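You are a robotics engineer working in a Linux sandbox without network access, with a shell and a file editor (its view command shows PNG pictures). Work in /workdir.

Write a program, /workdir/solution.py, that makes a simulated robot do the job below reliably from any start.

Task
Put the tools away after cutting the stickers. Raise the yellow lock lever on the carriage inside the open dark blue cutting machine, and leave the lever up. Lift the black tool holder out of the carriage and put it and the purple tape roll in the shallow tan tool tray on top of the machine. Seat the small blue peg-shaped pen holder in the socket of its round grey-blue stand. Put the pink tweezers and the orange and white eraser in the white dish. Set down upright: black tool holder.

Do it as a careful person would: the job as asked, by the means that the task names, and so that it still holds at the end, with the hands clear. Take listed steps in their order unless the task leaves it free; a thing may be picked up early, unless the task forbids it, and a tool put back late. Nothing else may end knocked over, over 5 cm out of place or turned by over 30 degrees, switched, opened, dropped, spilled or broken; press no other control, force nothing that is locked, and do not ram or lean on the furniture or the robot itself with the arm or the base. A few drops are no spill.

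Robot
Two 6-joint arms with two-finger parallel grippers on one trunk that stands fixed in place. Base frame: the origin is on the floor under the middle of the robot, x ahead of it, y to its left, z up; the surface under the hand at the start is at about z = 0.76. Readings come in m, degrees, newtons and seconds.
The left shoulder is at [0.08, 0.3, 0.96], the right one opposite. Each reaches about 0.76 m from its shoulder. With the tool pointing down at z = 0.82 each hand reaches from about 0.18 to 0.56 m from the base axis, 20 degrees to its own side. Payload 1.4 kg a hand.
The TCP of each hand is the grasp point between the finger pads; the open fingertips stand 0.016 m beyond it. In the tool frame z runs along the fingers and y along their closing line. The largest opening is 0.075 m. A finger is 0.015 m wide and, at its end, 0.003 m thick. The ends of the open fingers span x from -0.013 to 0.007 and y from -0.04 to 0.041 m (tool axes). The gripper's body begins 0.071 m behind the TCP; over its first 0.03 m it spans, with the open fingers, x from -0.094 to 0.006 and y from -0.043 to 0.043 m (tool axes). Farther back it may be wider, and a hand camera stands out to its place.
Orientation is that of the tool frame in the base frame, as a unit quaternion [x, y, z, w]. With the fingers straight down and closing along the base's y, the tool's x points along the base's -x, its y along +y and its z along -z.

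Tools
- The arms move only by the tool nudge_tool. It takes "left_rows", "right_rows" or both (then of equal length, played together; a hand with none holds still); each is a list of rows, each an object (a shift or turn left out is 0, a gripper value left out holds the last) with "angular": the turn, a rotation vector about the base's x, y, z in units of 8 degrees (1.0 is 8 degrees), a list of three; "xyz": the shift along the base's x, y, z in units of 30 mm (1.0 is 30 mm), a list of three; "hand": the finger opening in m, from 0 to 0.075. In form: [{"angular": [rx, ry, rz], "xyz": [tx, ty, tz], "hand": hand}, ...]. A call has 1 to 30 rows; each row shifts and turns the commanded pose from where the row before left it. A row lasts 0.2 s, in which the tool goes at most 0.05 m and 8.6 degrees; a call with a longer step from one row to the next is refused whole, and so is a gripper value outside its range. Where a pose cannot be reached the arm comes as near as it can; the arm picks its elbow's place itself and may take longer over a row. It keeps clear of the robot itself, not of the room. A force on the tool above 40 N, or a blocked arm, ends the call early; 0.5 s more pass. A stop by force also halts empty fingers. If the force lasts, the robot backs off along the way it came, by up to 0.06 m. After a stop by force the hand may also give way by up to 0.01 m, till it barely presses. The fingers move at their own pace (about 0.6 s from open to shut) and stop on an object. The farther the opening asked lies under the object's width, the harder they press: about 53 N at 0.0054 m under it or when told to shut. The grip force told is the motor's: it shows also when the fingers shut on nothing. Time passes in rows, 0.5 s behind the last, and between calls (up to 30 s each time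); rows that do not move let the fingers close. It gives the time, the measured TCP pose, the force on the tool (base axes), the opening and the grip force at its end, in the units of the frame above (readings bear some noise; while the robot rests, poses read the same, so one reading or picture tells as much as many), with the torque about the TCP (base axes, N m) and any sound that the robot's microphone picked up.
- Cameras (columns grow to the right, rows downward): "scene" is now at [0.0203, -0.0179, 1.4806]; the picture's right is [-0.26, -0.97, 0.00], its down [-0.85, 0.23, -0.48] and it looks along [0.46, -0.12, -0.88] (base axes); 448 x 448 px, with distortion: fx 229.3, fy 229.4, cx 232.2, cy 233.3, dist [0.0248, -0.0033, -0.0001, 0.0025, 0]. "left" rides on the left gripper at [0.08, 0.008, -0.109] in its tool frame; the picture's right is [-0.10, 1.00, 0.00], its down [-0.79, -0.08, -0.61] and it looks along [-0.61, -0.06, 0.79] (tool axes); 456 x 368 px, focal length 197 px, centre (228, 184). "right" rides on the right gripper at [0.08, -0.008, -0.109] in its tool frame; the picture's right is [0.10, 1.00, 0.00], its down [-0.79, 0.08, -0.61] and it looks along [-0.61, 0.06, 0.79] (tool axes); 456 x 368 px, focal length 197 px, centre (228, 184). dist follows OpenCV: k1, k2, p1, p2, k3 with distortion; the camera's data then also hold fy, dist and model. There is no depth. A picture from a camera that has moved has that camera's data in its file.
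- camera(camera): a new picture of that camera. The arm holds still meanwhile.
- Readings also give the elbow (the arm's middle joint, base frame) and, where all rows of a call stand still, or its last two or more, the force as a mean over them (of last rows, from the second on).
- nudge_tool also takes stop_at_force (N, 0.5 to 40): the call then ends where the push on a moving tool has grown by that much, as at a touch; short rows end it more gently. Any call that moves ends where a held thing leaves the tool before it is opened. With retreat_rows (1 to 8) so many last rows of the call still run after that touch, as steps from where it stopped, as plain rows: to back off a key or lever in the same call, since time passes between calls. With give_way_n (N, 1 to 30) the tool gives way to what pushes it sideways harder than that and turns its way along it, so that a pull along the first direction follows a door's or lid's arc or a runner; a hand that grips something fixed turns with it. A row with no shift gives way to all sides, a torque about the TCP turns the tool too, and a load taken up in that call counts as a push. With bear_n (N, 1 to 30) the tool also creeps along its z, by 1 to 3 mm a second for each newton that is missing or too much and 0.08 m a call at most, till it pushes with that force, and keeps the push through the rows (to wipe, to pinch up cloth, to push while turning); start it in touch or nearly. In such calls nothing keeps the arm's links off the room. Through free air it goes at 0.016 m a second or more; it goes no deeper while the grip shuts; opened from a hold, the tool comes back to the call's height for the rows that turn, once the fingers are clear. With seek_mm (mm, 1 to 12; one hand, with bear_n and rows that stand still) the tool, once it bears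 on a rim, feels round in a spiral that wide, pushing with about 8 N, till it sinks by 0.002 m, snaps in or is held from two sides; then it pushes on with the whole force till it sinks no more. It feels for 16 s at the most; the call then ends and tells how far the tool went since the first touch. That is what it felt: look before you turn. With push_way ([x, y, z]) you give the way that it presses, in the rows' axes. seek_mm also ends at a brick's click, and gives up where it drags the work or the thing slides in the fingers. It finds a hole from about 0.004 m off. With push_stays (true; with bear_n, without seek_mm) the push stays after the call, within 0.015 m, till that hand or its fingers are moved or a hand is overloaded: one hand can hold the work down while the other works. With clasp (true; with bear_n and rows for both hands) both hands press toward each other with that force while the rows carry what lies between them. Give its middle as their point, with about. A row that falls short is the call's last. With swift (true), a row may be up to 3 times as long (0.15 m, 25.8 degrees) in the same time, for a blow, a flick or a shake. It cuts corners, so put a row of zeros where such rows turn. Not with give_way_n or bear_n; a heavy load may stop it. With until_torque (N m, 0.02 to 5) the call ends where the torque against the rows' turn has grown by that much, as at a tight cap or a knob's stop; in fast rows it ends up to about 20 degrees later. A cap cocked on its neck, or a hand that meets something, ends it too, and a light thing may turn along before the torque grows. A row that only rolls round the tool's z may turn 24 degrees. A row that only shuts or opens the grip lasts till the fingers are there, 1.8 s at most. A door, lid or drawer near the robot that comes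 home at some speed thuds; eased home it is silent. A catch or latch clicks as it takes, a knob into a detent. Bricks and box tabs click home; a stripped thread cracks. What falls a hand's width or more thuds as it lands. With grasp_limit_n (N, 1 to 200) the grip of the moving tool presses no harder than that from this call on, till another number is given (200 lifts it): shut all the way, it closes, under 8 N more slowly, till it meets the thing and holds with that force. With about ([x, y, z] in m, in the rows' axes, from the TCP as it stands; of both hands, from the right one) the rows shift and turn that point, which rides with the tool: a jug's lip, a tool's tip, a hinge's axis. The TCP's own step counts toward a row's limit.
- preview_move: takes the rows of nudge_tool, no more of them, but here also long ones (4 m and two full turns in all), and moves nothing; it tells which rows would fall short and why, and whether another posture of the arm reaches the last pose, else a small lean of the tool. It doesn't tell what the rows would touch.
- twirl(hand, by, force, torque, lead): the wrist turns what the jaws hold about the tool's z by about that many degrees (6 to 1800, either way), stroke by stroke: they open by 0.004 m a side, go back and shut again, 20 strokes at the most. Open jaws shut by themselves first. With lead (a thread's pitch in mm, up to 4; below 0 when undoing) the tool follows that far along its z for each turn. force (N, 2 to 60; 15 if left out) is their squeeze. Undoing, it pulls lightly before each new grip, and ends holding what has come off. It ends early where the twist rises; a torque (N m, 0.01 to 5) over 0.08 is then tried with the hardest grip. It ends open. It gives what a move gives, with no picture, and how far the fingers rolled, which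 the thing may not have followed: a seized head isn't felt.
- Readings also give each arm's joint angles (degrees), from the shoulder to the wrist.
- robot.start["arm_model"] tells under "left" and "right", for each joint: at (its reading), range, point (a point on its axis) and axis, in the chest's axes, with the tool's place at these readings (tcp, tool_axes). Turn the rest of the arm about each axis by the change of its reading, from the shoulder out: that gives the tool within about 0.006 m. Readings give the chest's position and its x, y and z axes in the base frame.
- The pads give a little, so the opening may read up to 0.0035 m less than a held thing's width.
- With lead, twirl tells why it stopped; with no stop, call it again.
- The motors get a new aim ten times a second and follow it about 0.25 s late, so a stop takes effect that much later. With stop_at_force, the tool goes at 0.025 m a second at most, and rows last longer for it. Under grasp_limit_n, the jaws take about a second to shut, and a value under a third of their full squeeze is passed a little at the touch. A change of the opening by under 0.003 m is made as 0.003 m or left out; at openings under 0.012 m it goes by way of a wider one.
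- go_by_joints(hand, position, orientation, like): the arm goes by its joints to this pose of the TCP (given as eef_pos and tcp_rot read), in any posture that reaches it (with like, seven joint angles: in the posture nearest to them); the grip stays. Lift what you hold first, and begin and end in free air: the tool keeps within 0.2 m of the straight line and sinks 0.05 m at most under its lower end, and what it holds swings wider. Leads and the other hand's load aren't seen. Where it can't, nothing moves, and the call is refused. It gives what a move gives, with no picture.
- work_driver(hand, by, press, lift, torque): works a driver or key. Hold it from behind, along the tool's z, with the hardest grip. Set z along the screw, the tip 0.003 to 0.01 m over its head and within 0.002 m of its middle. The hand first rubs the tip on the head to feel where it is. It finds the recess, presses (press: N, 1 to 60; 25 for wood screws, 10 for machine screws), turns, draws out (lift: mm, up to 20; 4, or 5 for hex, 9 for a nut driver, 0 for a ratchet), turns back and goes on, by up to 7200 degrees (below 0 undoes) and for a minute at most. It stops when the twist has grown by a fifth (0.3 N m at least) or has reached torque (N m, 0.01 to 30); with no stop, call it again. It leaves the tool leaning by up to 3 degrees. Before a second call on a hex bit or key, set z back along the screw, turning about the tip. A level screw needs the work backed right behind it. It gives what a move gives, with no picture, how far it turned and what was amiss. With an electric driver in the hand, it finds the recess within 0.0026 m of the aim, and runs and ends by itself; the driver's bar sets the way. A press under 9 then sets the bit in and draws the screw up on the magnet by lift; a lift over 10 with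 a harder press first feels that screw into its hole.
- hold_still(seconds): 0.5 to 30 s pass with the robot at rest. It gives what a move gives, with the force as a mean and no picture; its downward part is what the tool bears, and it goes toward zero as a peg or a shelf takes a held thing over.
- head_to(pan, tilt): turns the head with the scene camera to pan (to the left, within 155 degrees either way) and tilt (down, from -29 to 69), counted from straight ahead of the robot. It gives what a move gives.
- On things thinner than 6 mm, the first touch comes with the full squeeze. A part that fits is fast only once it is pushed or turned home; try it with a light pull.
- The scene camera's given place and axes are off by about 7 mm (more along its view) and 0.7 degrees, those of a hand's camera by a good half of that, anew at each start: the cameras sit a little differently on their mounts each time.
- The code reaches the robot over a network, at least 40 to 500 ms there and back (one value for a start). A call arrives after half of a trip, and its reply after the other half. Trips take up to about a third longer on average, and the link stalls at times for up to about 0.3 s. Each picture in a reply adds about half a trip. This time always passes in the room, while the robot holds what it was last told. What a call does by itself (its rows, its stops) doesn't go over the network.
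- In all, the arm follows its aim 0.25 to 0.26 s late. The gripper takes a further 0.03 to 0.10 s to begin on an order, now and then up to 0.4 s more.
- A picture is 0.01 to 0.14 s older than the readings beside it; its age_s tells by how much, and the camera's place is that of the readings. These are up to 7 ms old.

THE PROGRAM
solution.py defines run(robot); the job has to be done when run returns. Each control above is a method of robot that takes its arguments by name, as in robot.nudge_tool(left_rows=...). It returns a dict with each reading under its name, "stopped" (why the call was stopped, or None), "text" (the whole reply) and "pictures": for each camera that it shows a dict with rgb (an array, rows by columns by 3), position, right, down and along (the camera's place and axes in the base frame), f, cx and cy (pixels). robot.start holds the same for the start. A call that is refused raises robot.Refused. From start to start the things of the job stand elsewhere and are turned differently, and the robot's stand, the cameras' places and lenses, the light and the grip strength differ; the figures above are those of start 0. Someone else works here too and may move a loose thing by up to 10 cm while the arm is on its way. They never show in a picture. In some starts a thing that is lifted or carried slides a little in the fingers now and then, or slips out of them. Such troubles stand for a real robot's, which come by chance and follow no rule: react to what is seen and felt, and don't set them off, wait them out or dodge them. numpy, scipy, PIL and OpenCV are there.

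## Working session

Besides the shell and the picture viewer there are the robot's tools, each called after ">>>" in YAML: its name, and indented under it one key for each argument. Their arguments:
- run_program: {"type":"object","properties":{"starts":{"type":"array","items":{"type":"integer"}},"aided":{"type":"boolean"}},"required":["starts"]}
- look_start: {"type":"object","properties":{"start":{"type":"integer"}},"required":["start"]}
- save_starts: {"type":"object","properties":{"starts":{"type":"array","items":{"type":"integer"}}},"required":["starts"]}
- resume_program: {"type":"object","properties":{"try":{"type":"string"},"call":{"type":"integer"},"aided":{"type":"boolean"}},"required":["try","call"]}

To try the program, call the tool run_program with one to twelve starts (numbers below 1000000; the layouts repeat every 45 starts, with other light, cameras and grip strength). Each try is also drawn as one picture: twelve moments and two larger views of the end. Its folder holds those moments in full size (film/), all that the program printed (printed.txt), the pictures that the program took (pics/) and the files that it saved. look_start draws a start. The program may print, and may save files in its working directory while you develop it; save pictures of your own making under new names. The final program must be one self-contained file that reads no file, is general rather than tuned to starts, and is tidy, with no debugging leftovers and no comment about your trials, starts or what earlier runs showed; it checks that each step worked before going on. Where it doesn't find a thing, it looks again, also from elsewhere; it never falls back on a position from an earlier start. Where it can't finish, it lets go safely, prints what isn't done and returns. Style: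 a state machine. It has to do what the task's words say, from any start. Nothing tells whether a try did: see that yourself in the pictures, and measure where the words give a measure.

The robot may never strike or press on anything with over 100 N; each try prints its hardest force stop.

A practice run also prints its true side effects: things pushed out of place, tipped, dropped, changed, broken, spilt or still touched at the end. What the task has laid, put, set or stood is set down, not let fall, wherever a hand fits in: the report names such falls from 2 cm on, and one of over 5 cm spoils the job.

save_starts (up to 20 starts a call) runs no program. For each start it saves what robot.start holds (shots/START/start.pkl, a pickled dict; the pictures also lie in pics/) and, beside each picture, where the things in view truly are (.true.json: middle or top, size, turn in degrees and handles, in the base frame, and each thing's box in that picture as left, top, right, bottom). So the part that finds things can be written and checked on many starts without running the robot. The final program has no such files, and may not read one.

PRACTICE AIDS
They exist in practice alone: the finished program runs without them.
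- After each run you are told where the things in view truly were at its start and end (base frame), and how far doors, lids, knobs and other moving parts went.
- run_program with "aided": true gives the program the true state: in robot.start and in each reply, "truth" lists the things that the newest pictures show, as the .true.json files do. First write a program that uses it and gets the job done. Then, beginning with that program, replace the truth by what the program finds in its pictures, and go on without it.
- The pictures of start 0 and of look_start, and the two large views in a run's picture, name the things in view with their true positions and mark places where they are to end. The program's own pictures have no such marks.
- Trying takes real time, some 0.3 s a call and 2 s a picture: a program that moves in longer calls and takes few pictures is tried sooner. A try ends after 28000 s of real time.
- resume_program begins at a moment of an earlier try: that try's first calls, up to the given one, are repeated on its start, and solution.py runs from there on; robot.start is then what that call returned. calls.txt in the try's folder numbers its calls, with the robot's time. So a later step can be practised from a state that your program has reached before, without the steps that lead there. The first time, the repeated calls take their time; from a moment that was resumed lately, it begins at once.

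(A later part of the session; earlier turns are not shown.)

```bash
cd /workdir; wc -l src/*.py; cat src/p7*.py
```

```text
   114 src/p1_geometry.py
   245 src/p2_pictures.py
    98 src/p3_models.py
   292 src/p4_arm.py
   313 src/p5_things.py
   368 src/p6_planning.py
   637 src/p7_job.py
  2067 total


# ---------------------------------------------------------------- the job

LEVER = "lever"
CHORES = {HOLDER: "the tray", TAPE: "the tray", PEN: "its stand", TWEEZERS: "the dish", ERASER: "the dish"}
CONTAINERS = {PEN: STAND, TWEEZERS: DISH, ERASER: DISH}
MOST_TRIES = 8
MOST_SETBACKS = 45
AWKWARD = 8

# Where the fingertips stand while the hand's camera looks at the lever.
LEVER_VIEW = np.array([-48, 10, 868]) * MM
# The holder's way (mm) out of the sleeve, clear of the housing's lip above it.
SLEEVE_EXIT = np.array([(0, 0, 25), (-3, 0, 33), (-8, 0, 39), (-35, 0, 48)]) * MM
# The nib's way round the socket's wall, a point for each row; it draws the loose stand to its middle.
STIRRING = np.array([yawed(30 * row) @ [np.interp(row, (0, 2, 12, 27, 29), (2, 5.5, 4.8, 4.3, 0)), 0, 20.5]
                     for row in range(30)]) * MM
# Places to look at for a thing that is missing.
LOOKOUTS = [np.array([x, y, TABLE]) for x, y in product((-0.36, -0.15), (-0.14, -0.42, 0.14, 0.42))]
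LOOKOUTS.append(np.array([0.07, 0.1, TRAY_FLOOR]))


class Job:
    """The state machine: each state is a method that returns the next one."""

    def __init__(self, robot):
        self.robot = robot
        self.arms = [Arm(robot, "left"), Arm(robot, "right")]
        self.direction = robot.start["head pan, tilt"][0]
        self.located = False
        self.carriage, self.lever = 0.0, 0
        self.things, self.last_places = {HOLDER: self.holder_in_sleeve()}, {}
        self.done, self.tries, self.failures = set(), Counter(), defaultdict(list)
        self.chore = self.arm = self.plan = self.release = None

    def run(self):
        state, setbacks = self.prepare, 0
        while state:
            trace("==", state.__name__, getattr(self.chore, "name", self.chore))  # dev
            try:
                state = state()
            except (Setback, self.robot.Refused, np.linalg.LinAlgError) as trouble:
                print("Setback:", trouble)
                trace("SETBACK", trouble)  # dev
                self.tries[self.chore] += 1
                setbacks += 1
                state = self.recover if setbacks < MOST_SETBACKS else self.give_up
        self.report()

    def report(self):
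        if LEVER not in self.done:
            print("Not done: raising the lock lever.")
        for kind, place in CHORES.items():
            if kind not in self.done:
                print(f"Not done: putting the {kind.name} in {place}.")

    # states

    def prepare(self):
        """Calibrates the hands' cameras against the wall."""
        for arm in self.arms:
            arm.glide(moved(arm.pose, 0.1 * UP), speed=0.15)
            for heading, lean in ((0, 60), (30 * arm.sign, 70), (-20 * arm.sign, 75)):
                arm.swing(arm.solve(frame(aim(heading, lean), [0.45, 0.33 * arm.sign, 1.1]))[0])
                if arm.calibrate_camera():
                    break
            self.park(arm)
        return self.survey

    def survey(self):
        """Looks over the table with the head, with both arms out of the way."""
        for arm in self.arms:
            self.park(arm)
        chores = [kind for kind in CHORES if kind not in self.done]
        unseen = [kind for kind in (DISH, STAND, TAPE, ERASER, TWEEZERS, PEN)
                  if kind in chores or kind in map(CONTAINERS.get, chores)]
        for pan, tilt in ((0, 54), (-20, 48), (20, 60), (-45, 50), (45, 50)):
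            if self.located and not unseen:
                break
            self.robot.head_to(pan=self.direction + pan, tilt=tilt)
            shot = self.robot.camera(camera="scene")["pictures"]["scene"]
            picture = Picture(shot, colour_cast(shot["rgb"]))
            if self.place_head_camera(picture):
                unseen = [kind for kind in unseen if not self.notice(kind, picture) and kind not in self.things]
        return self.choose if self.located else None

    def choose(self):
        """Takes up the first step that is still open."""
        for self.chore in (LEVER, *CHORES):
            locked = self.chore is HOLDER and LEVER not in self.done
            if self.chore not in self.done and self.tries[self.chore] < MOST_TRIES and not locked:
                return self.unlock if self.chore is LEVER else self.approach
        return None

    def unlock(self):
        """Swings the lock lever round with the tips of the shut fingers, until it clicks into its open stop."""
        tries, before = self.tries[LEVER], min(self.lever, 45)
        stroke = lever_stroke(before - 22, LEVER_OPEN + 3 + 2 * min(tries, 3))
        rolls = (0,) if before < 30 else (0, -25, 25, -45, 45)
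        arm, rotation = plan_poke(self.arms, stroke[[0, 6]], rolls, self.obstacles())
        trace("poke", arm.side, describe(frame(rotation)))  # dev

        def tip_at(points):
            return frame(rotation, points + [0, self.carriage, 0] - rotation @ [0, 0, 0.016])

        self.use(arm, SLEEVE)
        self.travel(tip_at(LEVER_VIEW + [-0.025, 0, 0.03]))
        arm.look()
        arm.fingers(0, 20)
        arm.glide(tip_at(LEVER_VIEW))
        if abs(min(self.measure_lever(), 45) - before) > 10:
            raise Setback("the lock lever stands otherwise than thought")
        for point in (stroke[0] + [-0.01, 0.001, 0.0005], stroke[0]):
            arm.glide(tip_at(point), speed=0.025)
            self.find_carriage()
            arm.settle(tip_at(point))
        clicks = arm.clicks
        with suppress(Setback):
            for way in (stroke[1:6], *stroke[6:, None]):
                if arm.clicks == clicks:
                    arm.glide(*tip_at(way), speed=0.015, learn=False)
        arm.glide(moved(arm.pose, [-0.028, 0, 0.004]), tip_at(LEVER_VIEW), speed=0.04)
        if self.measure_lever() < 45 or arm.clicks == clicks and tries < 3:
            raise Setback("the lock lever is not yet at its stop")
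        self.done.add(LEVER)
        return self.choose

    def hunt(self):
        """Looks for a missing thing with the hands' cameras, first where it last was."""
        kind = CONTAINERS[self.chore] if self.chore in self.things else self.chore
        places = LOOKOUTS
        if kind in self.last_places:
            last = self.last_places[kind]
            places = [last] + sorted(LOOKOUTS, key=lambda place: apart(place, last))
        for place in places:
            self.use(self.nearest_arm(place))
            for picture in self.views(place, 1):
                if kind in CHORES and self.is_placed(kind, picture):
                    self.done.add(kind)
                    return self.survey
                if self.notice(kind, picture):
                    return self.approach
        if kind is HOLDER:  # It may never have left the sleeve, where it hardly shows.
            self.things[HOLDER] = self.holder_in_sleeve()
        self.tries[self.chore] += 2
        raise Setback(f"the {kind.name} can't be found")

    def approach(self):
        """Brings the open hand over the thing, following it if it has been moved."""
        kind = self.chore
        if kind not in self.things or CONTAINERS.get(kind, kind) not in self.things:
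            return self.hunt
        planned = self.things[kind]
        self.plan = self.direct_plan()
        if not planned.in_sleeve:
            self.use(self.plan.arm if self.plan else self.nearest_arm(planned.middle))
            self.find(kind, self.views(planned.middle, 2))
        for _ in range(4):
            if self.plan is None or self.has_moved(planned, 0.015) or not planned.upright:
                planned = self.things[kind]
                self.plan = self.best_plan()
            if kind in DRAG_SPOTS and planned.floor == TABLE and (not self.plan or len(self.failures[kind]) == 2):
                return self.drag
            if self.plan is None:
                raise Setback(f"there is no way to take the {kind.name}")
            trace("plan", self.plan.arm.side, "%.0f:" % self.plan.cost + describe(self.grasp_pose()))  # dev
            self.use(self.plan.arm, planned.middle)
            if planned.in_sleeve:
                return self.extract
            self.travel(raised(self.arm, self.grasp_pose(), 0.06))
            self.find(kind, self.glances(planned.middle))
            if not self.has_moved(planned, 0.015):
                return self.grasp
        raise Setback(f"can't pin down the place of the {kind.name}")

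    def drag(self):
        """Draws a flat thing that can't be gripped where it lies into the open, with the fingertips on its top."""
        kind, planned = self.chore, self.things[self.chore]
        self.failures[kind].clear()
        self.tries[kind] += 1
        arm, start, shift = plan_drag(self.arms, planned, self.obstacles())
        trace("drag", arm.side, describe(start), shift * 1e3)  # dev
        self.use(arm, planned.middle)
        self.travel(raised(arm, start, 0.06))
        arm.fingers(0.04)
        self.notice(kind, arm.look())
        if self.has_moved(planned, 0.015):
            return self.approach
        start = moved(start, self.things[kind].middle - planned.middle)
        arm.fingers(0, 20)
        self.sink_onto(start)
        pressing = moved(arm.pose, -5 * MM * UP)
        arm.glide(pressing, moved(pressing, shift), speed=0.02, learn=False)
        arm.retreat(raised(arm, arm.pose, 0.05), 0.04)
        self.things[kind] = Sighting(kind, moved(planned.pose, shift), TABLE, 0.5)
        return self.survey

    def extract(self):
        """Takes the holder by its head and draws it out of the sleeve."""
        arm, before = self.arm, np.array([-0.02, 0, 0.006])
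        self.travel(moved(self.grasp_pose(), [-0.045, 0, 0.02]))
        arm.fingers(self.plan.load.grip.opening)
        self.find_carriage()
        arm.glide(moved(self.grasp_pose(), before), speed=0.03)
        self.find_carriage()
        arm.settle(moved(self.grasp_pose(), before))
        arm.glide(moved(self.grasp_pose(), 2 * MM * UP), speed=0.02)
        arm.look()
        arm.settle(self.grasp_pose(), 0.8 * MM)
        self.close_on_thing()
        start = arm.pose
        arm.glide(moved(start, SLEEVE_EXIT[0]), speed=0.015, learn=False)
        trace("  lifted", fmt(start, arm.pose))  # dev
        if arm.pose[2, 3] - start[2, 3] < 0.008:
            arm.glide(start, speed=0.02, learn=False)
            self.let_go()
            self.done.discard(LEVER)
            raise Setback("the holder does not come out")
        arm.glide(*moved(start, SLEEVE_EXIT[1:]), speed=0.02, learn=False)
        return self.carry

    def grasp(self):
        """Sinks round the thing after a last look, shuts the fingers and lifts it."""
        arm, kind, planned = self.arm, self.chore, self.things[self.chore]
        if np.linalg.norm(twist_between(arm.pose, raised(arm, self.grasp_pose(), 0.06))[3:]) > 0.02:
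            self.travel(raised(arm, self.grasp_pose(), 0.06))
        arm.fingers(self.plan.load.grip.opening)
        arm.glide(poised(arm, self.grasp_pose()), speed=0.05)
        self.notice(kind, arm.look())
        if self.has_moved(planned, 0.01):
            raise Setback(f"someone has moved the {kind.name}")
        pose = self.grasp_pose()
        free = arm.settle(poised(arm, pose), 1.5 * MM)
        if free and kind in (HOLDER, PEN):
            free = arm.sink(pose, 7 * MM, 0.025) and arm.settle(pose)
        elif free:
            self.sink_onto(pose)
            arm.relax()
        if not free:
            self.failures[kind].append(pose)
            raise Setback(f"the hand does not get down to the {kind.name}")
        self.close_on_thing()
        arm.retreat(raised(arm, arm.pose, 0.045), 0.04)
        return self.carry

    def carry(self):
        """Brings the thing over its place, following the stand or the dish if that has been moved."""
        kind, container = self.chore, CONTAINERS.get(self.chore)
        for _ in range(4):
            aimless = self.arm.load.grip.loose or container and container not in self.things
            if aimless or not self.hover(goals(kind, self.things)):
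                return self.put_aside
            if not container:
                self.arm.look()
                return self.set_down
            planned = self.things[container]
            self.find(container, self.glances(planned.middle))
            if not self.has_moved(planned, 0.015):
                self.release = moved(self.release, self.things[container].middle - planned.middle)
                self.travel(raised(self.arm, self.release, 0.045))
                return self.seat if container is STAND else self.set_down
        raise Setback(f"can't pin down the place of the {container.name}")

    def seat(self):
        """Centres the stand with the pen holder's nib, and sinks the barrel into the socket."""
        arm, planned = self.arm, self.things[STAND]
        arm.glide(moved(self.release, 0.032 * UP), speed=0.04)
        self.notice(STAND, arm.look())
        if self.has_moved(planned, 0.008):
            raise Setback("someone has moved the stand")
        aim_at = moved(self.release, self.things[STAND].middle - planned.middle)
        inward = unit((arm.shoulder - aim_at[:3, 3]) * [1, 1, 0]) * MM
        for length, angle in ((0, 0), (5, 0), (5, 180), (5, 90), (5, -90), (9, 0), (9, 180)):
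            self.release = moved(aim_at, length * yawed(angle) @ inward)
            arm.settle(moved(self.release, 0.032 * UP))
            if arm.sink(moved(self.release, 0.019 * UP), 4 * MM):
                break
        else:
            raise Setback("the nib misses the socket")
        for bias in (0.6, 1.4, 0, 2, 1):
            arm.glide(moved(self.release, STIRRING[-1]), speed=0.02, learn=False)
            arm.follow(arm.reach(moved(self.release, STIRRING)), learn=False)
            arm.settle(moved(self.release, 0.0195 * UP + bias * inward), 0.6 * MM)
            if arm.sink(moved(self.release, 0.009 * UP + bias * inward), 4.5 * MM):
                self.lay_down(0.002)
                return self.check
        raise Setback("the pen holder does not enter the socket")

    def set_down(self):
        self.descend()
        return self.check

    def put_aside(self):
        """Puts the thing on a free place, to take it anew or with the other hand."""
        self.tries[self.chore] += 1
        if not self.hover(self.spare_places(self.arm.load.grip.loose)):
            raise Setback(f"there is no free place for the {self.chore.name}")
        self.arm.look()
        self.descend()
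        return self.survey

    def check(self):
        """Looks whether the thing is where it belongs, and whether its neighbour still is."""
        kind = self.chore
        doubtful = [other for other in self.done & set(CHORES) if CHORES[other] == CHORES[kind]] + [kind]
        self.done.add(kind)
        for picture in self.views(self.things[kind].middle, 3):
< truncated lines 317-330 >
...not self.done.issuperset(doubtful):
            raise Setback(f"not all is in {CHORES[kind]}")
        return self.survey

    def recover(self):
        """Gets the hand back into free air, and goes on with what it holds or looks anew."""
        arm, kind = self.arm, self.chore
        if arm is None:
            return self.survey
        if arm.holds():
            if self.room() < 0.02:
                arm.retreat(raised(arm, arm.pose, 0.025), 0.03)
            return self.carry if self.tries[kind] % 3 and self.tries[kind] < MOST_TRIES else self.put_aside
        if arm.load:
            place, arm.load = (arm.pose @ arm.load.pose)[:3, 3], None
            if not (kind is HOLDER and apart(place, self.holder_in_sleeve().middle) < 0.005):
                self.lose(kind, place * [1, 1, 0] + TABLE * UP)
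        if self.room() < 0.03:
            arm.retreat(withdrawn(arm.pose, 0.035), 0.03)
        return self.survey

    def give_up(self):
        """Sets what is still held down on whatever lies below it."""
        with suppress(Setback, self.robot.Refused):
            if self.arm and self.arm.holds():
                self.arm.touch_down(self.arm.pose, 0.3)
                self.let_go()
            for arm in self.arms:
                self.park(arm)

    # seeing

    def place_head_camera(self, picture):
        """Gives the head camera's picture its pose in the machine's frame; tells if that worked."""
        if not self.located:
            base = find_machine(picture)
            if base is None:
                return False
            for arm in self.arms:
                arm.base = base
            x, y, _ = apply(inverse(base), [-0.15, 0, 0])
            self.direction, self.located = np.arctan2(y, x) / DEG, True
        match = search(MACHINE, picture, self.arms[0].base @ picture.pose, doubt_of(0.7, 8), SLEEVE)
        picture.pose = match.camera
        return match.score > 0.5

    def views(self, point, count):
        """Up to so many pictures of the point and the machine from well above, each from another side."""
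        arm = self.arm
        poses, costs = viewpoints(arm, point, self.obstacles())
        for _ in range(count + 3):
            if not count or costs.min() == np.inf:
                return
            best = poses[costs.argmin()]
            self.travel(best)
            if not arm.load and arm.opening < 0.04:
                arm.fingers(0.075)
            picture = arm.look()
            costs += 5 * alike(poses, best)
            if arm.oriented:
                count -= 1
                yield picture

    def glances(self, point):
        """Pictures of a point under the hand, stepping aside in case the load hides it."""
        arm, hovering = self.arm, self.arm.pose
        yield arm.look()
        if arm.load:
            with suppress(Setback):
                self.travel(moved(hovering, 0.05 * unit(np.cross(hovering[:3, 1], UP)) + 0.02 * UP))
                yield arm.look()
        yield from self.views(point, 2)

    def notice(self, kind, picture):
        """Brings the thing's place up to date by the picture; tells if that shows the thing."""
        if CONTAINERS.get(kind) is DISH:
            picture = self.beside_dish(picture)
        known = self.things.get(kind)
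        exact = known and known.exact
        end_on = exact and not known.upright and known.seen_low(picture)
        seen = followed = known and known.refined(picture)
        if not (exact and followed and (end_on or known.upright and followed.score > 0.85)):
            seen = self.likeliest(kind, picture) or followed
            if exact and followed and (not seen.exact or seen.score < followed.score):
                seen = followed
            if end_on and seen and apart(seen.middle, known.middle) < 0.03:
                seen = known
        if seen is None:
            return False
        if exact and not seen.exact and seen.pose[:3, 0] @ known.pose[:3, 0] < -0.9:
            seen = Sighting(kind, seen.pose @ frame(yawed(180)), seen.floor, seen.score)
        if not exact or seen.exact or seen.differs(known, 0.015):
            self.things[kind] = seen
        trace_thing(self, seen)  # dev
        return True

    def beside_dish(self, picture):
        return picture.without([apply(self.things[DISH].pose, DISH.points)]) if DISH in self.things else picture

    def likeliest(self, kind, picture):
        """The best sighting of the thing by its colour, given where it and the other things were; or None."""
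        known = self.things.get(kind)
        expected = known.middle if known else self.last_places.get(kind)
        others = [thing for thing in self.things.values()
                  if kind not in (thing.kind, CONTAINERS.get(thing.kind))]

        def merit(sighting):
            if any(apart(sighting.middle, other.middle) < 0.02 and other.score > sighting.score for other in others):
                return 0
            if expected is None:
                return sighting.score - 0.3 * (sighting.middle[0] > -0.03 or sighting.floor != TABLE)
            return sighting.score - 2 * max(apart(sighting.middle, expected) - 0.12, 0)

        best = max((seen for seen in sightings(kind, picture) if not picture.grazes(seen.middle)),
                   key=merit, default=None)
        if not (best and merit(best) > (0.5 if known else kind.least)): trace("  not seen", kind.name, best and "%.2f %s" % (best.score, best.middle * 1e3))  # dev
        return best if best and merit(best) > (0.5 if known else kind.least) else None

    def find(self, kind, pictures):
        """Goes through the pictures until one shows the thing; if none does, the thing is missing."""
        if not any(self.notice(kind, picture) for picture in pictures):
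            self.lose(kind)
            raise Setback(f"lost sight of the {kind.name}")

    def lose(self, kind, place=None):
        known = self.things.pop(kind, None)
        if known or place is not None:
            self.last_places[kind] = known.middle if place is None else place

    def has_moved(self, earlier, tolerance):
        return self.things[earlier.kind].differs(earlier, tolerance)

    def holder_in_sleeve(self):
        return Sighting(HOLDER, frame(origin=SLEEVE + [0, self.carriage, 0]), SLEEVE[2], 1)

    def find_carriage(self):
        """A close picture of the carriage, from which its place along the rail is measured."""
        picture = self.arm.look()
        camera = moved(picture.pose, [0, -self.carriage, 0])
        match = search(CARRIAGE, picture, camera, doubt_of(0, (0, 5, 1)), SLEEVE)
        if match.score > 0.45:
            self.carriage -= match.twist[4]
        trace("  carriage %.2f %d %.1f" % (match.score, match.count, self.carriage * 1e3))  # dev
        if HOLDER in self.things and self.things[HOLDER].in_sleeve:
            self.things[HOLDER] = self.holder_in_sleeve()
        return picture

    def measure_lever(self):
        """The lever's angle. If the lever is not in front of the hand, the next try goes to where it shows."""
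        picture = self.find_carriage()
        angle = lever_angle(picture, self.carriage)
        trace("lever angle", angle, lever_place(picture))  # dev
        if angle is None:
            place = lever_place(picture)
            if place is not None and abs(place[1] - LEVER_PIVOT[1] - self.carriage) > 0.03:
                self.carriage = place[1] - LEVER_PIVOT[1]
            raise Setback("the lock lever can't be seen")
        self.lever = angle
        return angle

    def is_placed(self, kind, picture):
        """Whether the picture shows the thing where it belongs."""
        if kind is HOLDER:
            place = self.things[kind].middle if kind in self.things else self.last_places[kind]
            return in_tray(place) and stands_in_tray(picture, place)
        if kind is TAPE:
            return any(in_tray(seen.middle) and seen.score > 0.5
                       for seen in sightings(kind, picture, level(TRAY_FLOOR)))
        container = CONTAINERS[kind]
        if container not in self.things:
            return False
        self.notice(container, picture)
        if container is DISH:
            return seen_in_dish(kind, picture, self.things[DISH])
        return any(apart(seen.middle, self.things[STAND].middle) < 0.007 and seen.upright
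                   for seen in sightings(kind, picture, level(TABLE + 4 * MM)))

    # planning

    def obstacles(self, at_goal=False):
        """All that the hand must keep clear of, apart from the thing that it is to handle."""
        left_out = [self.chore] + [TWEEZERS] * (at_goal and self.chore is ERASER and TWEEZERS in self.done)
        return (FURNITURE + [block(*extent, self.arms[0].base) for extent in ROBOT_STAND]
                + [row for kind, thing in self.things.items() if kind not in left_out for row in prisms(thing)])

    def nearest_arm(self, place):
        return min(self.arms, key=lambda arm: apart(arm.shoulder, place))

    def spare_places(self, lying):
        """Places to put the thing down on its way, and the cost of taking it on from each."""
        kind = self.chore
        poses = spare_poses(kind, self.things, lying)
        if CONTAINERS.get(kind) not in (None, *self.things):
            return poses, np.zeros(len(poses))
        costs = onward_costs(self.arms, kind, poses, goals(kind, self.things), self.obstacles(), self.obstacles(True))
        return poses, np.minimum(costs, 50)

    def direct_plan(self):
        kind = self.chore
        thing = self.things[kind]
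        grips = SLEEVE_GRIPS if thing.in_sleeve else GRIPS[kind] if thing.upright else TOPPLED_GRIPS
        return plan_grasp(self.arms, thing, grips, goals(kind, self.things),
                          self.obstacles(), self.obstacles(True), self.failures[kind])

    def best_plan(self):
        """The direct plan, or one by way of a spare place; a toppled peg goes there lying."""
        thing, obstacles = self.things[self.chore], self.obstacles()
        plans = [self.direct_plan()]
        if plans[0] is None or not thing.upright and plans[0].cost > AWKWARD:
            plans.append(plan_grasp(self.arms, thing, GRIPS[self.chore] if thing.upright else COLLAR_GRIPS,
                                    self.spare_places(not thing.upright), obstacles, obstacles,
                                    self.failures[self.chore]))
        trace("costs", [plan and round(float(plan.cost), 1) for plan in plans])  # dev
        return min(filter(None, plans), key=lambda plan: plan.cost, default=None)

    def grasp_pose(self):
        return self.things[self.chore].pose @ self.plan.tool

    def surroundings(self, arm):
        """The spheres that cover the hand and its load, and all that they can run into."""
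        spheres, obstacles = hand_spheres(arm, arm.opening), self.obstacles()
        if arm.load:
            return np.r_[spheres, arm.load.spheres()], obstacles
        return spheres, obstacles + (prisms(self.things[self.chore]) if self.chore in self.things else [])

    def room(self):
        return gaps(self.arm.pose, *self.surroundings(self.arm)).min()

    # moving

    def use(self, arm, place=None):
        """Changes over to this arm; given a place, makes sure that it has its bearings near there."""
        if self.arm and self.arm is not arm:
            self.park(self.arm)
        self.arm = arm
        if place is not None and not arm.oriented and not list(self.views(place, 1)):
            raise Setback(f"the {arm.side} hand's camera doesn't find the machine")

    def travel(self, pose):
        arm = self.arm
        if np.linalg.norm(twist_between(arm.pose, pose)) < 0.02:
            return
        arm.swing(*plan_route(arm, arm.reach(pose, arm.facing(pose)), *self.surroundings(arm)))
        trace("  travelled", describe(pose), pose[:3, 3] * 1e3, fmt(pose, arm.pose))  # dev

    def park(self, arm):
        """Takes the arm aside, out of the head camera's view of the work."""
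        heading = arm.sign * (65 + max(0, arm.sign * self.direction))
        place = apply(arm.chest, arm.hubs[0]) * [1, 1, 0] + yawed(heading) @ [0.29, 0, 1.0]
        pose = frame(aim(heading, 10), place)
        angles = arm.solve(pose, arm.facing(arm.base @ pose), arm.as_read)[0]
        if abs(angles - arm.angles).max() > 15 * DEG:
            arm.swing(*(plan_route(arm, angles, *self.surroundings(arm)) if self.located else [angles]))

    def hover(self, targets):
        """Takes the load over the best of the targets; tells if there is one within reach."""
        self.check_grip()
        self.release = plan_release(self.arm, self.arm.load, targets, self.obstacles(True))[1]
        if self.release is not None:
            self.travel(raised(self.arm, self.release, 0.045))
            self.check_grip()
        return self.release is not None

    def sink_onto(self, pose):
        """Sinks until the fingertips touch, which should be at about this pose."""
        self.arm.glide(moved(pose, 6 * MM * UP), speed=0.025)
        self.arm.settle(moved(pose, 6 * MM * UP), 1.5 * MM)
        self.arm.touch_down(pose, 0.011)

    def close_on_thing(self):
        arm, load = self.arm, self.plan.load
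        trace("  closing", fmt(self.grasp_pose(), arm.pose))  # dev
        arm.fingers(0, load.grip.force)
        trace("  closed %.1f" % (arm.opening * 1e3), fmt(self.grasp_pose(), arm.pose))  # dev
        if not load.grip.fits(arm.opening):
            self.failures[self.chore].append(arm.pose)
            arm.fingers(load.grip.opening)
            if self.things[self.chore].in_sleeve:
                self.lose(HOLDER)
            raise Setback(f"the fingers did not get the {self.chore.name}")
        arm.load = load

    def check_grip(self):
        if not self.arm.holds():
            raise Setback(f"the fingers have lost the {self.chore.name}")

    def descend(self):
        """Sinks from hovering and sets the load down."""
        arm, near = self.arm, moved(self.release, 0.008 * UP)
        arm.glide(near, speed=0.04)
        if self.chore in (HOLDER, PEN):
            arm.look()
        arm.settle(near, 1.2 * MM)
        self.lay_down(0.008)

    def lay_down(self, beyond):
        """Sinks until the load is borne, and lets go of it."""
        arm = self.arm
        self.check_grip()
        arm.touch_down(self.release, beyond)
        pose = self.release @ arm.load.pose
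        self.things[self.chore] = Sighting(self.chore, pose, apply(pose, self.chore.points)[:, 2].min(), 0.5, True)
        self.let_go()

    def let_go(self):
        """Opens the fingers without a jerk and draws them away."""
        arm, grip = self.arm, self.arm.load.grip
        arm.relax()
        arm.load = None
        arm.fingers(min(grip.width + (0.022 if self.chore in (HOLDER, PEN) else 0.008), 0.075))
        arm.retreat(withdrawn(arm.pose, 0.02), 0.03)
        arm.retreat(withdrawn(arm.pose, 0.03), 0.06)


def run(robot):
    Job(robot).run()
```

```bash
cd /workdir; sed -n '/ 184 /,$p' runs/034_start47/out.txt | cut -c1-170 | head -90
```

```text
(no output)
```

View /workdir/runs/034_start47/film.png

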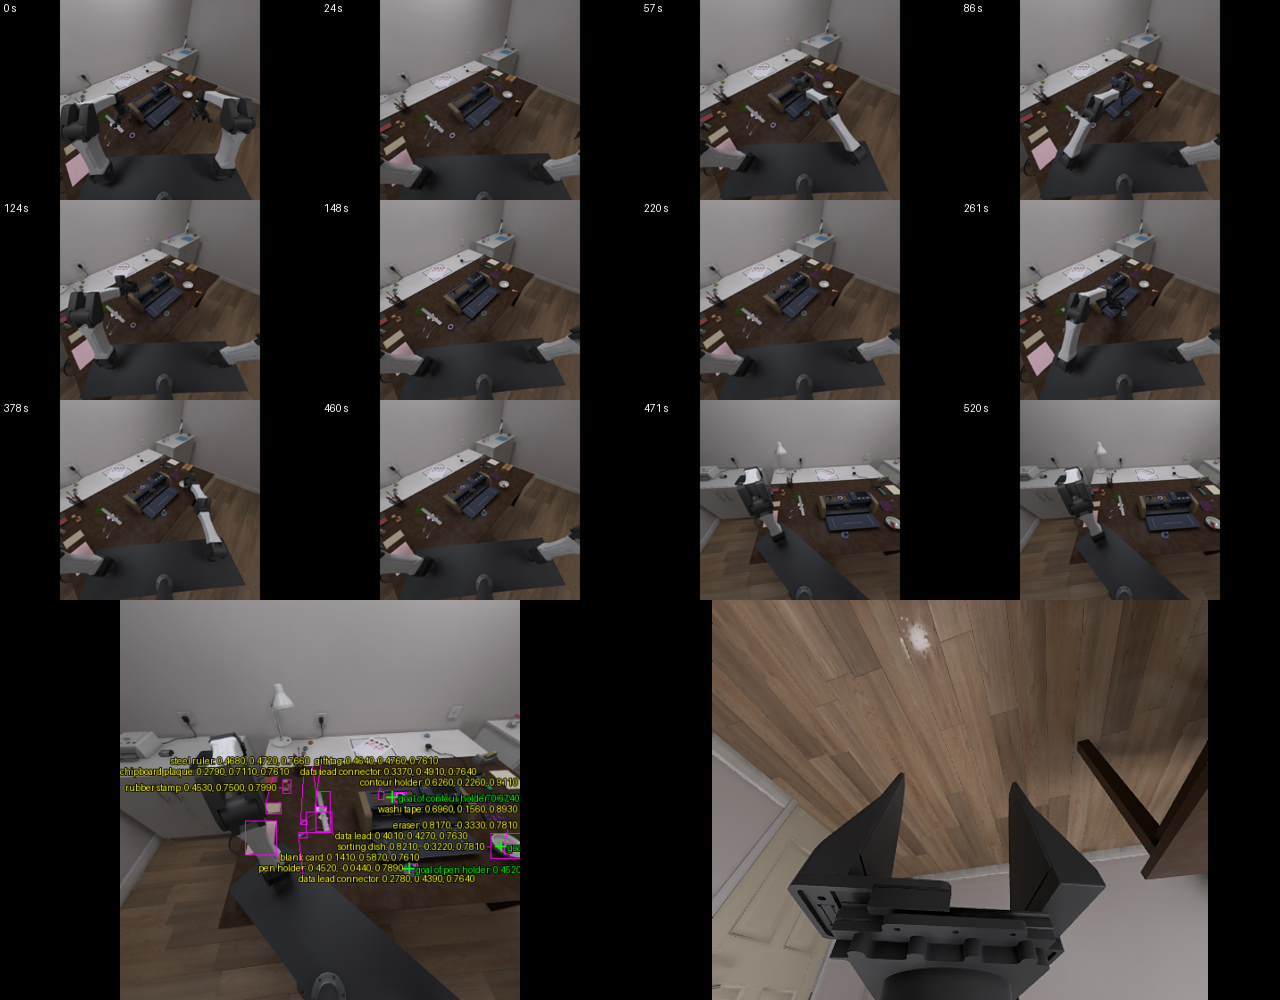

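```bash
cd /workdir; awk '$1>=160' runs/034_start47/out.txt | cut -c1-170 | head -100; cat runs/034_start47/printed.txt | tail -5
```

```text
160  350   sink [ 0.3  0.2  0.1 -0.3  1.1  1.9]
161  352   sink [0.  0.2 0.1 0.1 1.5 4.8]
162  353   closing [-0.   0.1  0.3  0.8  1.8 -2. ]
163  354   closed 9.2 [-0.2  0.1  0.3  0.7  1.5 -2. ]
164  357 == carry tweezers
165  362   travelled -40/64 [-201.2 -321.2  869.6] [-0.1 -0.2  0.   1.6  0.4  1.7]
166  362   load err [-4.7 -2.4  1.1] tilt est 17.2 true 17 w 9.2
166  362   look right False 0.75 40 [0. 0. 0. 0. 0. 0.]
166  362   saw dish 0.93* [-178 -365  781] hd -0  err [-1.  -7.3]
166  362 == set_down tweezers
174  388   sink [-0.5 -0.3  0.2  2.5  0.3  3.9]
178  397 == check tweezers
179  401   travelled -45/46 [-323.1 -207.6  932.5] [-0.5 -0.4 -0.3 -0.   0.4  3.2]
181  403   look right True 0.99 122 [ 0.3 -0.2 -0.1  0.6  0.6  0.5]
181  403   saw dish 0.91 [-175 -360  780] hd 0  err [ 1.8 -1.6]
181  403 doubtful []
181  403 == survey tweezers
184  411   saw dish 0.90 [-179 -356  781] hd 0  err [-2.1  2.2]
184  411   saw eraser 0.67 [-335 -368  766] hd 9  err [-5.9 -0.6]
184  411 == choose tweezers
184  411 == approach eraser
185  422   travelled -45/46 [-419.4 -283.4  930. ] [-0.3 -0.1 -0.  -0.4 -0.8  1. ]
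186  422   look right True 0.96 64 [ 0.  -0.2 -0.   0.5 -0.2  0.8]
186  422   saw eraser 0.88* [-327 -369  766] hd 16  err [ 1.8 -1.2]
186  422 plan right 26:-9/54/r-12
187  426   travelled -9/54/r-12 [-344.7 -357.8  838.9] [-0.4  0.1  0.   0.6 -0.6  2.7]
188  426   look right False 0.53 59 [0. 0. 0. 0. 0. 0.]
188  426   saw eraser 0.98* [-331 -369  765] hd 16  err [-2.1 -0.8]
188  426 == grasp eraser
191  430   look right False 0.46 40 [0. 0. 0. 0. 0. 0.]
191  430   saw eraser 0.86* [-331 -369  766] hd 16  err [-2.1 -1.8]
193  435   sink [-0.5 -0.4  0.   1.6 -2.   5. ]
194  436   closing [-0.8 -0.5  0.1  2.2 -3.8  4.6]
195  438   closed 22.0 [-0.8 -0.7  0.1  0.9 -3.9  4.2]
196  441 == carry eraser
197  445   travelled -42/65/r-12 [-206.9 -338.3  853.5] [-0.2  0.   0.3 -0.7  0.3 -1.7]
198  445   load err [ 1.8 -0.6  5.2] tilt est 11.1 true 10 w 22.0
198  445   look right False 0.82 23 [0. 0. 0. 0. 0. 0.]
198  445   saw dish 0.90* [-175 -362  782] hd -0  err [ 1.8 -3.1]
198  445 == set_down eraser
199  448   SLIDE? tool xyz, tilt [ 5.  -0.6 -1.2 -8.7] w 21.6
200  450   SLIDE? tool xyz, tilt [17.9 -3.7 18.6 71.1] w 0.0
200  450 SETBACK the right arm was stopped: stopped in row 3 (right hand): the held thing left the tool; the commanded pose is now the measured one
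200  450 == recover eraser
201  453 == survey eraser
205  462   saw dish 0.89 [-178 -357  781] hd 0  err [-1.6  1.8]
205  462   not seen eraser None
207  464   not seen eraser None
209  466   not seen eraser None
211  469   not seen eraser None
213  471   not seen eraser None
213  471 == choose eraser
213  471 == approach eraser
213  471 == hunt eraser
214  477   travelled -30/46 [-421.  -216.9  930. ] [ 1.1  0.6 -0.2 -0.6  3.2 -8.6]
216  478   look right False 0.56 78 [0. 0. 0. 0. 0. 0.]
216  478   saw dish 0.86 [-184 -355  780] hd 0  err [-7.8  3.6]
216  478   not seen eraser None
217  481   travelled -45/46 [-340.9 -229.1  930. ] [-0.  -0.2 -0.  -0.3  1.8 -2.2]
218  481   look right True 0.99 109 [ 0.1 -0.2  0.1  0.5  0.2  0.8]
218  481   saw dish 0.89 [-176 -359  780] hd 0  err [ 1.  -0.9]
218  481   not seen eraser None
219  484   travelled -45/34 [-494.4 -285.6  930. ] [ 0.6  0.4 -0.  -0.5  1.5 -3.9]
220  484   look right False 0.68 48 [0. 0. 0. 0. 0. 0.]
220  484   saw dish 0.74 [-178 -357  780] hd 0  err [-1.2  1.5]
220  484   not seen eraser None
221  488   travelled -30/34 [-253.9  -80.   930. ] [-0.2  0.   0.1  1.3 -0.3 -0.7]
222  488   look right True 0.97 210 [-0.1  0.2  0.  -0.3 -0.1 -0.5]
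222  488   saw dish 0.89 [-177 -357  780] hd 0  err [-0.1  1.7]
222  488   not seen eraser 0.31 [144.5 -19.8 798. ]
223  492   travelled -15/34 [-418.  -124.5  930. ] [-0.2 -0.3 -0.   0.6 -0.3  2.2]
224  492   look right True 0.63 97 [-0.1 -0.   0.2  0.7  0.5 -0.4]
224  492   saw dish 0.78 [-180 -359  780] hd 0  err [-3.3 -1. ]
224  492   not seen eraser None
227  508   travelled -60/34 [-180.  192.  930.] [ 0.5  0.   0.2 -0.7  1.4 -2.3]
228  508   look left True 0.98 176 [-0.  -0.2 -0.1  0.1  0.2  0.2]
228  508   not seen dish None
228  508   not seen eraser None
229  512   travelled -60/46 [  10.   203.9 1006. ] [-0.1 -0.3  0.2  1.6  0.3  1.1]
230  512   look left True 0.86 127 [-0.1  0.2 -0.2 -1.3 -1.5  0. ]
230  512   saw dish 0.91 [-176 -363  780] hd 0  err [ 0.2 -4.7]
230  512 == survey eraser
232  520 == choose eraser
232  520 cpu 50
232  520 last contour holder [ 73. 167. 911.] 0
232  520 last washi tape [ 73.  68. 893.] 0
232  520 last pen holder [-241.   99.  789.] 0
232  520 last craft tweezers [-192. -337.  791.] 22
232  520 last eraser [-187. -363.  781.] 82
232  520 last holder stand [-241.   99.  775.] 0
232  520 last sorting dish [-177. -359.  781.] 0
Setback: the right arm was stopped: stopped in row 3 (right hand): the held thing left the tool; the commanded pose is now the measured one
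```

```bash
cd /workdir; cat src/p1*.py src/p2*.py
```

```text
"""Puts the tools of a sticker cutting machine away.

The head camera finds the machine and the loose things. The hands' cameras then measure, against
the machine's edges, where the hands truly are and where each thing lies. The class Job at the end
is the state machine that does the steps in their order:

    prepare -> survey -> choose -> unlock
                                -> approach -> extract or grasp -> carry -> seat or set_down -> check

The states hunt, drag and put_aside deal with things that are missing or lie badly. A step that
fails raises a Setback, which leads to recover and, if nothing helps, to give_up.
"""
from collections import Counter, defaultdict
from contextlib import suppress
from copy import copy
from itertools import product

import cv2
import numpy as np
from scipy.ndimage import gaussian_filter1d
from scipy.spatial.transform import Rotation

MM = 1e-3
DEG = np.pi / 180
UP = np.array([0.0, 0.0, 1.0])


# ---------------------------------------------------------------- geometry
# Poses are 4 x 4 matrices, twists are (turn, shift); both may come in batches.

def unit(vector):
    vector = np.asarray(vector, float)
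    return vector / (np.linalg.norm(vector, axis=-1, keepdims=True) + 1e-12)


def apart(one, other):
    """The level distance between two places."""
    return np.linalg.norm((one - other)[..., :2], axis=-1)


def turn(vector):
    vector = np.asarray(vector, float)
    return Rotation.from_rotvec(vector.reshape(-1, 3).copy()).as_matrix().reshape(vector.shape + (3,))


def frame(rotation=np.eye(3), origin=np.zeros(3)):
    batch = np.broadcast_shapes(np.shape(rotation)[:-2], np.shape(origin)[:-1])
    pose = np.zeros(batch + (4, 4))
    pose[..., :3, :3], pose[..., :3, 3], pose[..., 3, 3] = rotation, origin, 1
    return pose


def times(matrix, vector):
    return np.einsum("...ij,...j->...i", matrix, vector)


def inverse(pose):
    back = np.swapaxes(pose[..., :3, :3], -1, -2)
    return frame(back, -times(back, pose[..., :3, 3]))


def apply(pose, points):
    return times(pose[..., :3, :3], np.asarray(points, float)) + pose[..., :3, 3]


def moved(pose, shift):
    return frame(pose[..., :3, :3], pose[..., :3, 3] + shift)


def twisted(pose, twist, pivot=None):
    """The pose turned about the pivot (by default its own origin), then shifted."""
    pivot = pose[..., :3, 3] if pivot is None else pivot
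    rotation = turn(twist[..., :3])
    return frame(rotation, pivot - times(rotation, pivot) + twist[..., 3:]) @ pose


def twist_between(start, end):
    rotation = end[..., :3, :3] @ np.swapaxes(start[..., :3, :3], -1, -2)
    vector = Rotation.from_matrix(rotation.reshape(-1, 3, 3)).as_rotvec()
    return np.concatenate([vector.reshape(rotation.shape[:-1]), end[..., :3, 3] - start[..., :3, 3]], -1)


def doubt_of(angle, length):
    """The covariance of a twist, from its spread in degrees and mm (one value or three each)."""
    return np.diag(np.r_[np.ones(3) * angle * DEG, np.ones(3) * length * MM] ** 2 + 1e-14)


def yawed(heading):
    return turn(np.multiply.outer(heading, UP) * DEG)


def heading_of(pose):
    return np.arctan2(pose[1, 0], pose[0, 0]) / DEG


def is_upright(pose):
    return pose[2, 2] > 0.9


def aim(heading, lean):
    """Tool axes: the fingers swing from straight down toward the heading (degrees)."""
    return yawed(heading) @ turn(np.multiply.outer(lean, [0, -DEG, 0])) @ np.diag([-1.0, 1.0, -1.0])


def cuboid(xs, ys, zs):
    """The corners of a box, from its extents in mm."""
    return np.array([(x, y, z) for x in xs for y in ys for z in zs]) * MM


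def lathe(*rings):
    """Points round a convex turned part, from (radius, height) pairs in mm."""
    angles = np.arange(0, 360, 10) * DEG
    return np.concatenate([np.c_[r * np.cos(angles), r * np.sin(angles), angles * 0 + z]
                           for r, z in rings]) * MM


# ---------------------------------------------------------------- pictures

def colour_cast(rgb):
    """The camera's gain in each colour, from the bright grey parts of a picture."""
    pixels = np.asarray(rgb, float).reshape(-1, 3) + 1
    light = pixels.mean(1)
    grey = (pixels.max(1) < 250) & (np.ptp(pixels, axis=1) < 0.25 * light)
    if grey.sum() < 500:
        return np.ones(3)
    grey &= light >= np.percentile(light[grey], 60)
    return np.median(pixels[grey] / light[grey, None], axis=0)


def sample(image, pixels):
    flat = pixels.reshape(-1, 2).astype(np.float32)
    grid = np.r_[flat, np.zeros((1024 - len(flat) % 1024, 2), np.float32)].reshape(-1, 1024, 2)
    values = cv2.remap(image, grid, None, cv2.INTER_LINEAR, borderMode=cv2.BORDER_REPLICATE)
    depth = image.shape[2:]
    return values.reshape(-1, *depth)[:len(flat)].reshape(pixels.shape[:-1] + depth)


class Picture:
    """A picture as three layers (light, red - green, blue - green), with its camera."""

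    def __init__(self, shot, cast):
        rgb = (np.asarray(shot["rgb"]) / cast).astype(np.float32)
        self.layers = np.dstack([rgb.mean(2), rgb[..., 0] - rgb[..., 1], rgb[..., 2] - rgb[..., 1]])
        axes = Rotation.from_matrix(np.c_[shot["right"], shot["down"], shot["along"]])
        self.pose = frame(axes.as_matrix(), shot["position"])
        self.focal = np.array([shot["f"], shot.get("fy", shot["f"])])
        self.centre = np.array([shot["cx"], shot["cy"]]) - 0.5
        self.distortion = np.array(shot.get("dist", np.zeros(5)), float)
        self.blind = np.zeros(rgb.shape[:2], bool)
        self.sure = True

    def pixels(self, points, camera):
        """Where points fall, given the camera's pose in their frame; far off if behind it."""
        local = (points - camera[:3, 3]) @ camera[:3, :3]
        flat = np.clip(local[..., :2] / np.maximum(local[..., 2:], 1e-4), -3, 3)
        if self.distortion.any():
            k1, k2, p1, p2, k3 = self.distortion
            x, y = np.moveaxis(np.clip(flat, -1.6, 1.6), -1, 0)
            r = x * x + y * y
            radial = 1 + r * (k1 + r * (k2 + r * k3))
            flat = np.stack([x * radial + 2 * p1 * x * y + p2 * (r + 2 * x * x),
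                             y * radial + 2 * p2 * x * y + p1 * (r + 2 * y * y)], -1)
        return flat * self.focal + self.centre

    def hits(self, pixel, height):
        """Where the ray through a pixel meets a level plane."""
        flat = cv2.undistortPoints(np.float64([[(pixel - self.centre) / self.focal]]), np.eye(3), self.distortion)
        ray = self.pose[:3, :3] @ np.r_[flat.ravel(), 1]
        distance = (height - self.pose[2, 3]) / (ray[2] or 1e-9)
        return self.pose[:3, 3] + ray * (distance if distance > 0 else 1e3)

    def shows(self, pixels, border=3):
        size = np.array(self.blind.shape[::-1])
        inside = ((pixels > border) & (pixels < size - 1 - border)).all(-1)
        index = np.where(inside[..., None], pixels + 0.5, 0).astype(int)
        return inside & ~self.blind[index[..., 1], index[..., 0]]

    def grazes(self, point, angle=15):
        """Whether the point is seen from too low down to tell how far away it is."""
        return unit(self.pose[:3, 3] - point)[2] < np.sin(angle * DEG)

    def covered(self, parts, camera, margin=0, window=np.s_[0:, 0:]):
        """The pixels (of a window) that convex parts cover."""
        mask = np.zeros(self.blind[window].shape, np.uint8)
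        for part in parts:
            part = part[apply(inverse(camera), part)[:, 2] > 0.01]
            if len(part) > 2:
                pixels = self.pixels(part, camera) - [window[1].start, window[0].start]
                cv2.fillConvexPoly(mask, cv2.convexHull(np.round(pixels * 8).astype(np.int32)), 1, shift=3)
        return cv2.dilate(mask, np.ones((2 * margin + 1,) * 2, np.uint8)) > 0

    def without(self, parts):
        """A copy that is blind where convex parts lie."""
        rest = copy(self)
        rest.blind = self.blind | self.covered(parts, self.pose, 2)
        return rest


class Edges:
    """Straight edges of a body, each with the contrast expected across it.

    A row holds both ends in mm, the contrast in the three layers, and 1 for a
    thin line or 0 for a step. The blocks are boxes that may hide the edges.
    """

    def __init__(self, rows, blocks=()):
        rows = np.array(rows, float)
        self.start, self.end = rows[:, :3] * MM, rows[:, 3:6] * MM
        self.contrast, self.thin = rows[:, 6:9], rows[:, 9] > 0
        self.blocks = np.reshape(blocks, (-1, 2, 3)) * MM

    def samples(self, picture, camera, gap):
        """Visible points about a gap (pixels) apart: edge numbers, places, normals in the picture."""
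        points = np.linspace(self.start, self.end, 120, axis=1)
        pixels = picture.pixels(points, camera)
        steps = np.gradient(pixels, axis=1)
        keep = picture.shows(pixels, 4)
        run = np.cumsum(np.linalg.norm(steps, axis=2) * keep, axis=1)
        keep &= np.diff((run / gap + 0.5).astype(int), axis=1, prepend=0) > 0
        edge, place = np.nonzero(keep)
        rays = points[edge, place] - camera[:3, 3]
        bounds = (self.blocks[:, :, None] - camera[:3, 3]) / np.where(rays == 0, 1e-9, rays)
        enter, leave = bounds.min(1).max(-1), bounds.max(1).min(-1)
        hidden = (enter < leave) & (leave > 0) & ((1 - enter) * np.linalg.norm(rays, axis=1) > 4 * MM)
        edge, place = edge[~hidden.any(0)], place[~hidden.any(0)]
        normals = unit(steps[edge, place])[:, ::-1] * [-1, 1]
        return edge, points[edge, place], normals, self.contrast[edge], self.thin[edge]


class Outline:
    """The outline of a thing made of convex parts, each with its contrast to what lies behind."""

    def __init__(self, parts, contrasts):
        self.parts, self.contrasts = parts, np.array(contrasts, float)

    def samples(self, picture, camera, gap):
        found, hulls = [], []
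        for number, part in enumerate(self.parts):
            pixels = picture.pixels(part, camera).astype(np.float32)
            ring = cv2.convexHull(pixels, returnPoints=False)[:, 0]
            hulls.append(pixels[ring])
            ring = np.r_[ring, ring[0]]
            steps = np.diff(pixels[ring], axis=0)
            run = np.r_[0, np.cumsum(np.linalg.norm(steps, axis=1))]
            for length in np.arange(gap / 4, run[-1], max(gap / 2, run[-1] / 50)):
                i = np.searchsorted(run, length) - 1
                share = (length - run[i]) / (run[i + 1] - run[i])
                point = part[ring[i]] + share * (part[ring[i + 1]] - part[ring[i]])
                found.append((number, *point, -steps[i, 1], steps[i, 0]))
        found = np.reshape(found, (-1, 6))
        pixels = picture.pixels(found[:, 1:4], camera)
        keep = picture.shows(pixels)
        for number, hull in enumerate(hulls):
            depth = np.array([cv2.pointPolygonTest(hull, tuple(p), True) for p in pixels])
            keep &= (found[:, 0] == number) | (depth < -0.7)
        found = found[keep]
        contrasts, points, inward = self.contrasts[found[:, 0].astype(int)], found[:, 1:4], unit(found[:, 4:])
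        sector = (np.arctan2(*inward.T) / (45 * DEG) + 4).astype(int)
        # A colour bleeds beyond its outline by a third of a pixel.
        bleeding = 0.3 * (contrasts[:, 0] == 0) * apply(inverse(camera), points)[:, 2] / picture.focal[0]
        points = points - bleeding[:, None] * inward @ camera[:3, :2].T
        return sector, points, inward, contrasts, np.zeros(len(found), bool)


def contrast_profiles(picture, pixels, normals, thin, reach):
    """The contrast in each layer, and the brightness, at half-pixel steps across edges."""
    offsets = np.arange(-reach - 4, reach + 4.01, 0.5)
    along = np.linspace(-2, 2, 5)[:, None] * (normals[:, ::-1] * [1, -1])[:, None, None]
    grid = pixels[:, None, None] + offsets[:, None, None] * normals[:, None, None] + along
    profile = sample(picture.layers, grid).mean(2)
    step = 4.5 * gaussian_filter1d(profile, 1.8, axis=1, order=1)
    line = -14 * gaussian_filter1d(profile, 2.6, axis=1, order=2, truncate=6)
    light = gaussian_filter1d(profile[..., 0], 5, axis=1) + 15
    return offsets, np.where(thin[:, None, None], line, step), light


def find_edges(body, picture, camera, reach):
    """Searches across the body's edges for the contrast that they should have."""
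    edge, points, normals, contrast, thin = body.samples(picture, camera, 7)
    pixels = picture.pixels(points, camera)
    if not len(edge):
        return edge, points, pixels, normals, thin
    offsets, profile, light = contrast_profiles(picture, pixels, normals, thin, reach)
    response = np.einsum("nok,nk->no", profile, contrast) / (contrast ** 2).sum(1)[:, None]
    before, peak, after = response[:, :-2], response[:, 1:-1], response[:, 2:]
    offsets, strength = offsets[1:-1], peak / light[:, 1:-1]
    fits = (peak > before) & (peak >= after) & (strength > 0.35) & (abs(offsets) <= reach)
    merit = fits * np.minimum(strength, 1) * np.exp(-0.5 * (offsets / reach) ** 2)
    exact = offsets + 0.25 * (before - after) / np.minimum(before - 2 * peak + after, -1e-6)
    best = np.arange(len(edge)), merit.argmax(1)
    return edge, points, pixels + exact[best][:, None] * normals, normals, fits[best]


class Match:
    """A camera pose in a body's frame, refined until the body's edges lie on the picture's.

    The pose is sought as a twist from the guess about the pivot; doubt is that
    twist's covariance. The score is the share of the visible edges that was found.
    """

    def __init__(self, body, picture, guess, doubt, pivot, twist=np.zeros(6), reaches=(5, 3, 2, 2)):
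        self.twist, self.score, self.count = twist, 0.0, 0
        self.camera = twisted(guess, twist, pivot)
        trust = np.linalg.inv(doubt)
        for reach in reaches:
            edge, points, seen, normals, found = find_edges(body, picture, self.camera, reach)
            if found.sum() < 8:
                return
            edge, points, seen, normals = edge[found], points[found], seen[found], normals[found]

            def misses(trial):
                return ((picture.pixels(points, twisted(guess, trial, pivot)) - seen) * normals).sum(1)

            for _ in range(3):
                miss = misses(self.twist)
                slope = np.array([misses(self.twist + d) - miss for d in np.eye(6) * 1e-5]).T / 1e-5
                weight = 1 / (0.4 ** 2 * (1 + np.bincount(edge)[edge] / 8) * (1 + (4 * miss / reach) ** 2))
                self.information = slope.T @ (weight[:, None] * slope)
                self.twist = self.twist - np.linalg.solve(self.information + trust,
                                                          slope.T @ (weight * miss) + trust @ self.twist)
            self.camera = twisted(guess, self.twist, pivot)
        self.count = int((abs(misses(self.twist)) < 1.2).sum())
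        self.score = self.count / len(found)


def rough_twists(body, picture, guess, doubt, pivot):
    """A few distinct twists that lay the edges roughly right, by a shrinking random search."""
    edge, points, normals, contrast, thin = body.samples(picture, guess, 14)
    if len(edge) < 8:
        return []
    random = np.random.default_rng(0)
    scale = np.linalg.cholesky(doubt).T
    weight = np.bincount(edge)[edge] ** -0.5
    contrast = contrast / (contrast ** 2).sum(1)[:, None]
    trials = np.r_[np.zeros((1, 6)), random.normal(size=(3000, 6))]
    for blur, step in ((2.5, 0.3), (1.8, 0.15), (1.2, 0.07), (1.0, 0)):
        twists = trials @ scale
        turned = np.einsum("kji,knj->kni", turn(twists[:, :3]), points - pivot - twists[:, None, 3:])
        pixels = picture.pixels(turned + pivot, guess)
        layers = cv2.GaussianBlur(picture.layers, (0, 0), blur)
        before, on, after = (sample(layers, pixels + s * (1.3 * blur + 0.5) * normals) for s in (-1, 0, 1))
        seen = np.where(thin[:, None], (2 * on - before - after) * 0.8 * blur, (after - before) * 1.1)
        response = (seen * contrast).sum(2) / ((before + on + after)[..., 0] / 3 + 15)
        merit = (np.clip(response, -0.3, 0.9) * picture.shows(pixels)) @ weight / weight.sum()
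        trials = trials[np.argsort(0.003 * (trials ** 2).sum(1) - merit)]
        if step:
            trials = np.r_[trials[:60], np.repeat(trials[:60], 20, 0) + step * random.normal(size=(1200, 6))]
    distinct = []
    for trial in trials[:400]:
        if len(distinct) < 4 and all(abs(trial - other).max() > 0.4 for other in distinct):
            distinct.append(trial)
    return [trial @ scale for trial in distinct]


def search(body, picture, guess, doubt, pivot):
    """The best match of a body that may lie many pixels from where it is expected."""
    twists = rough_twists(body, picture, guess, doubt, pivot) or [np.zeros(6)]
    return max((Match(body, picture, guess, doubt, pivot, twist) for twist in twists),
               key=lambda match: match.score * match.count)
```

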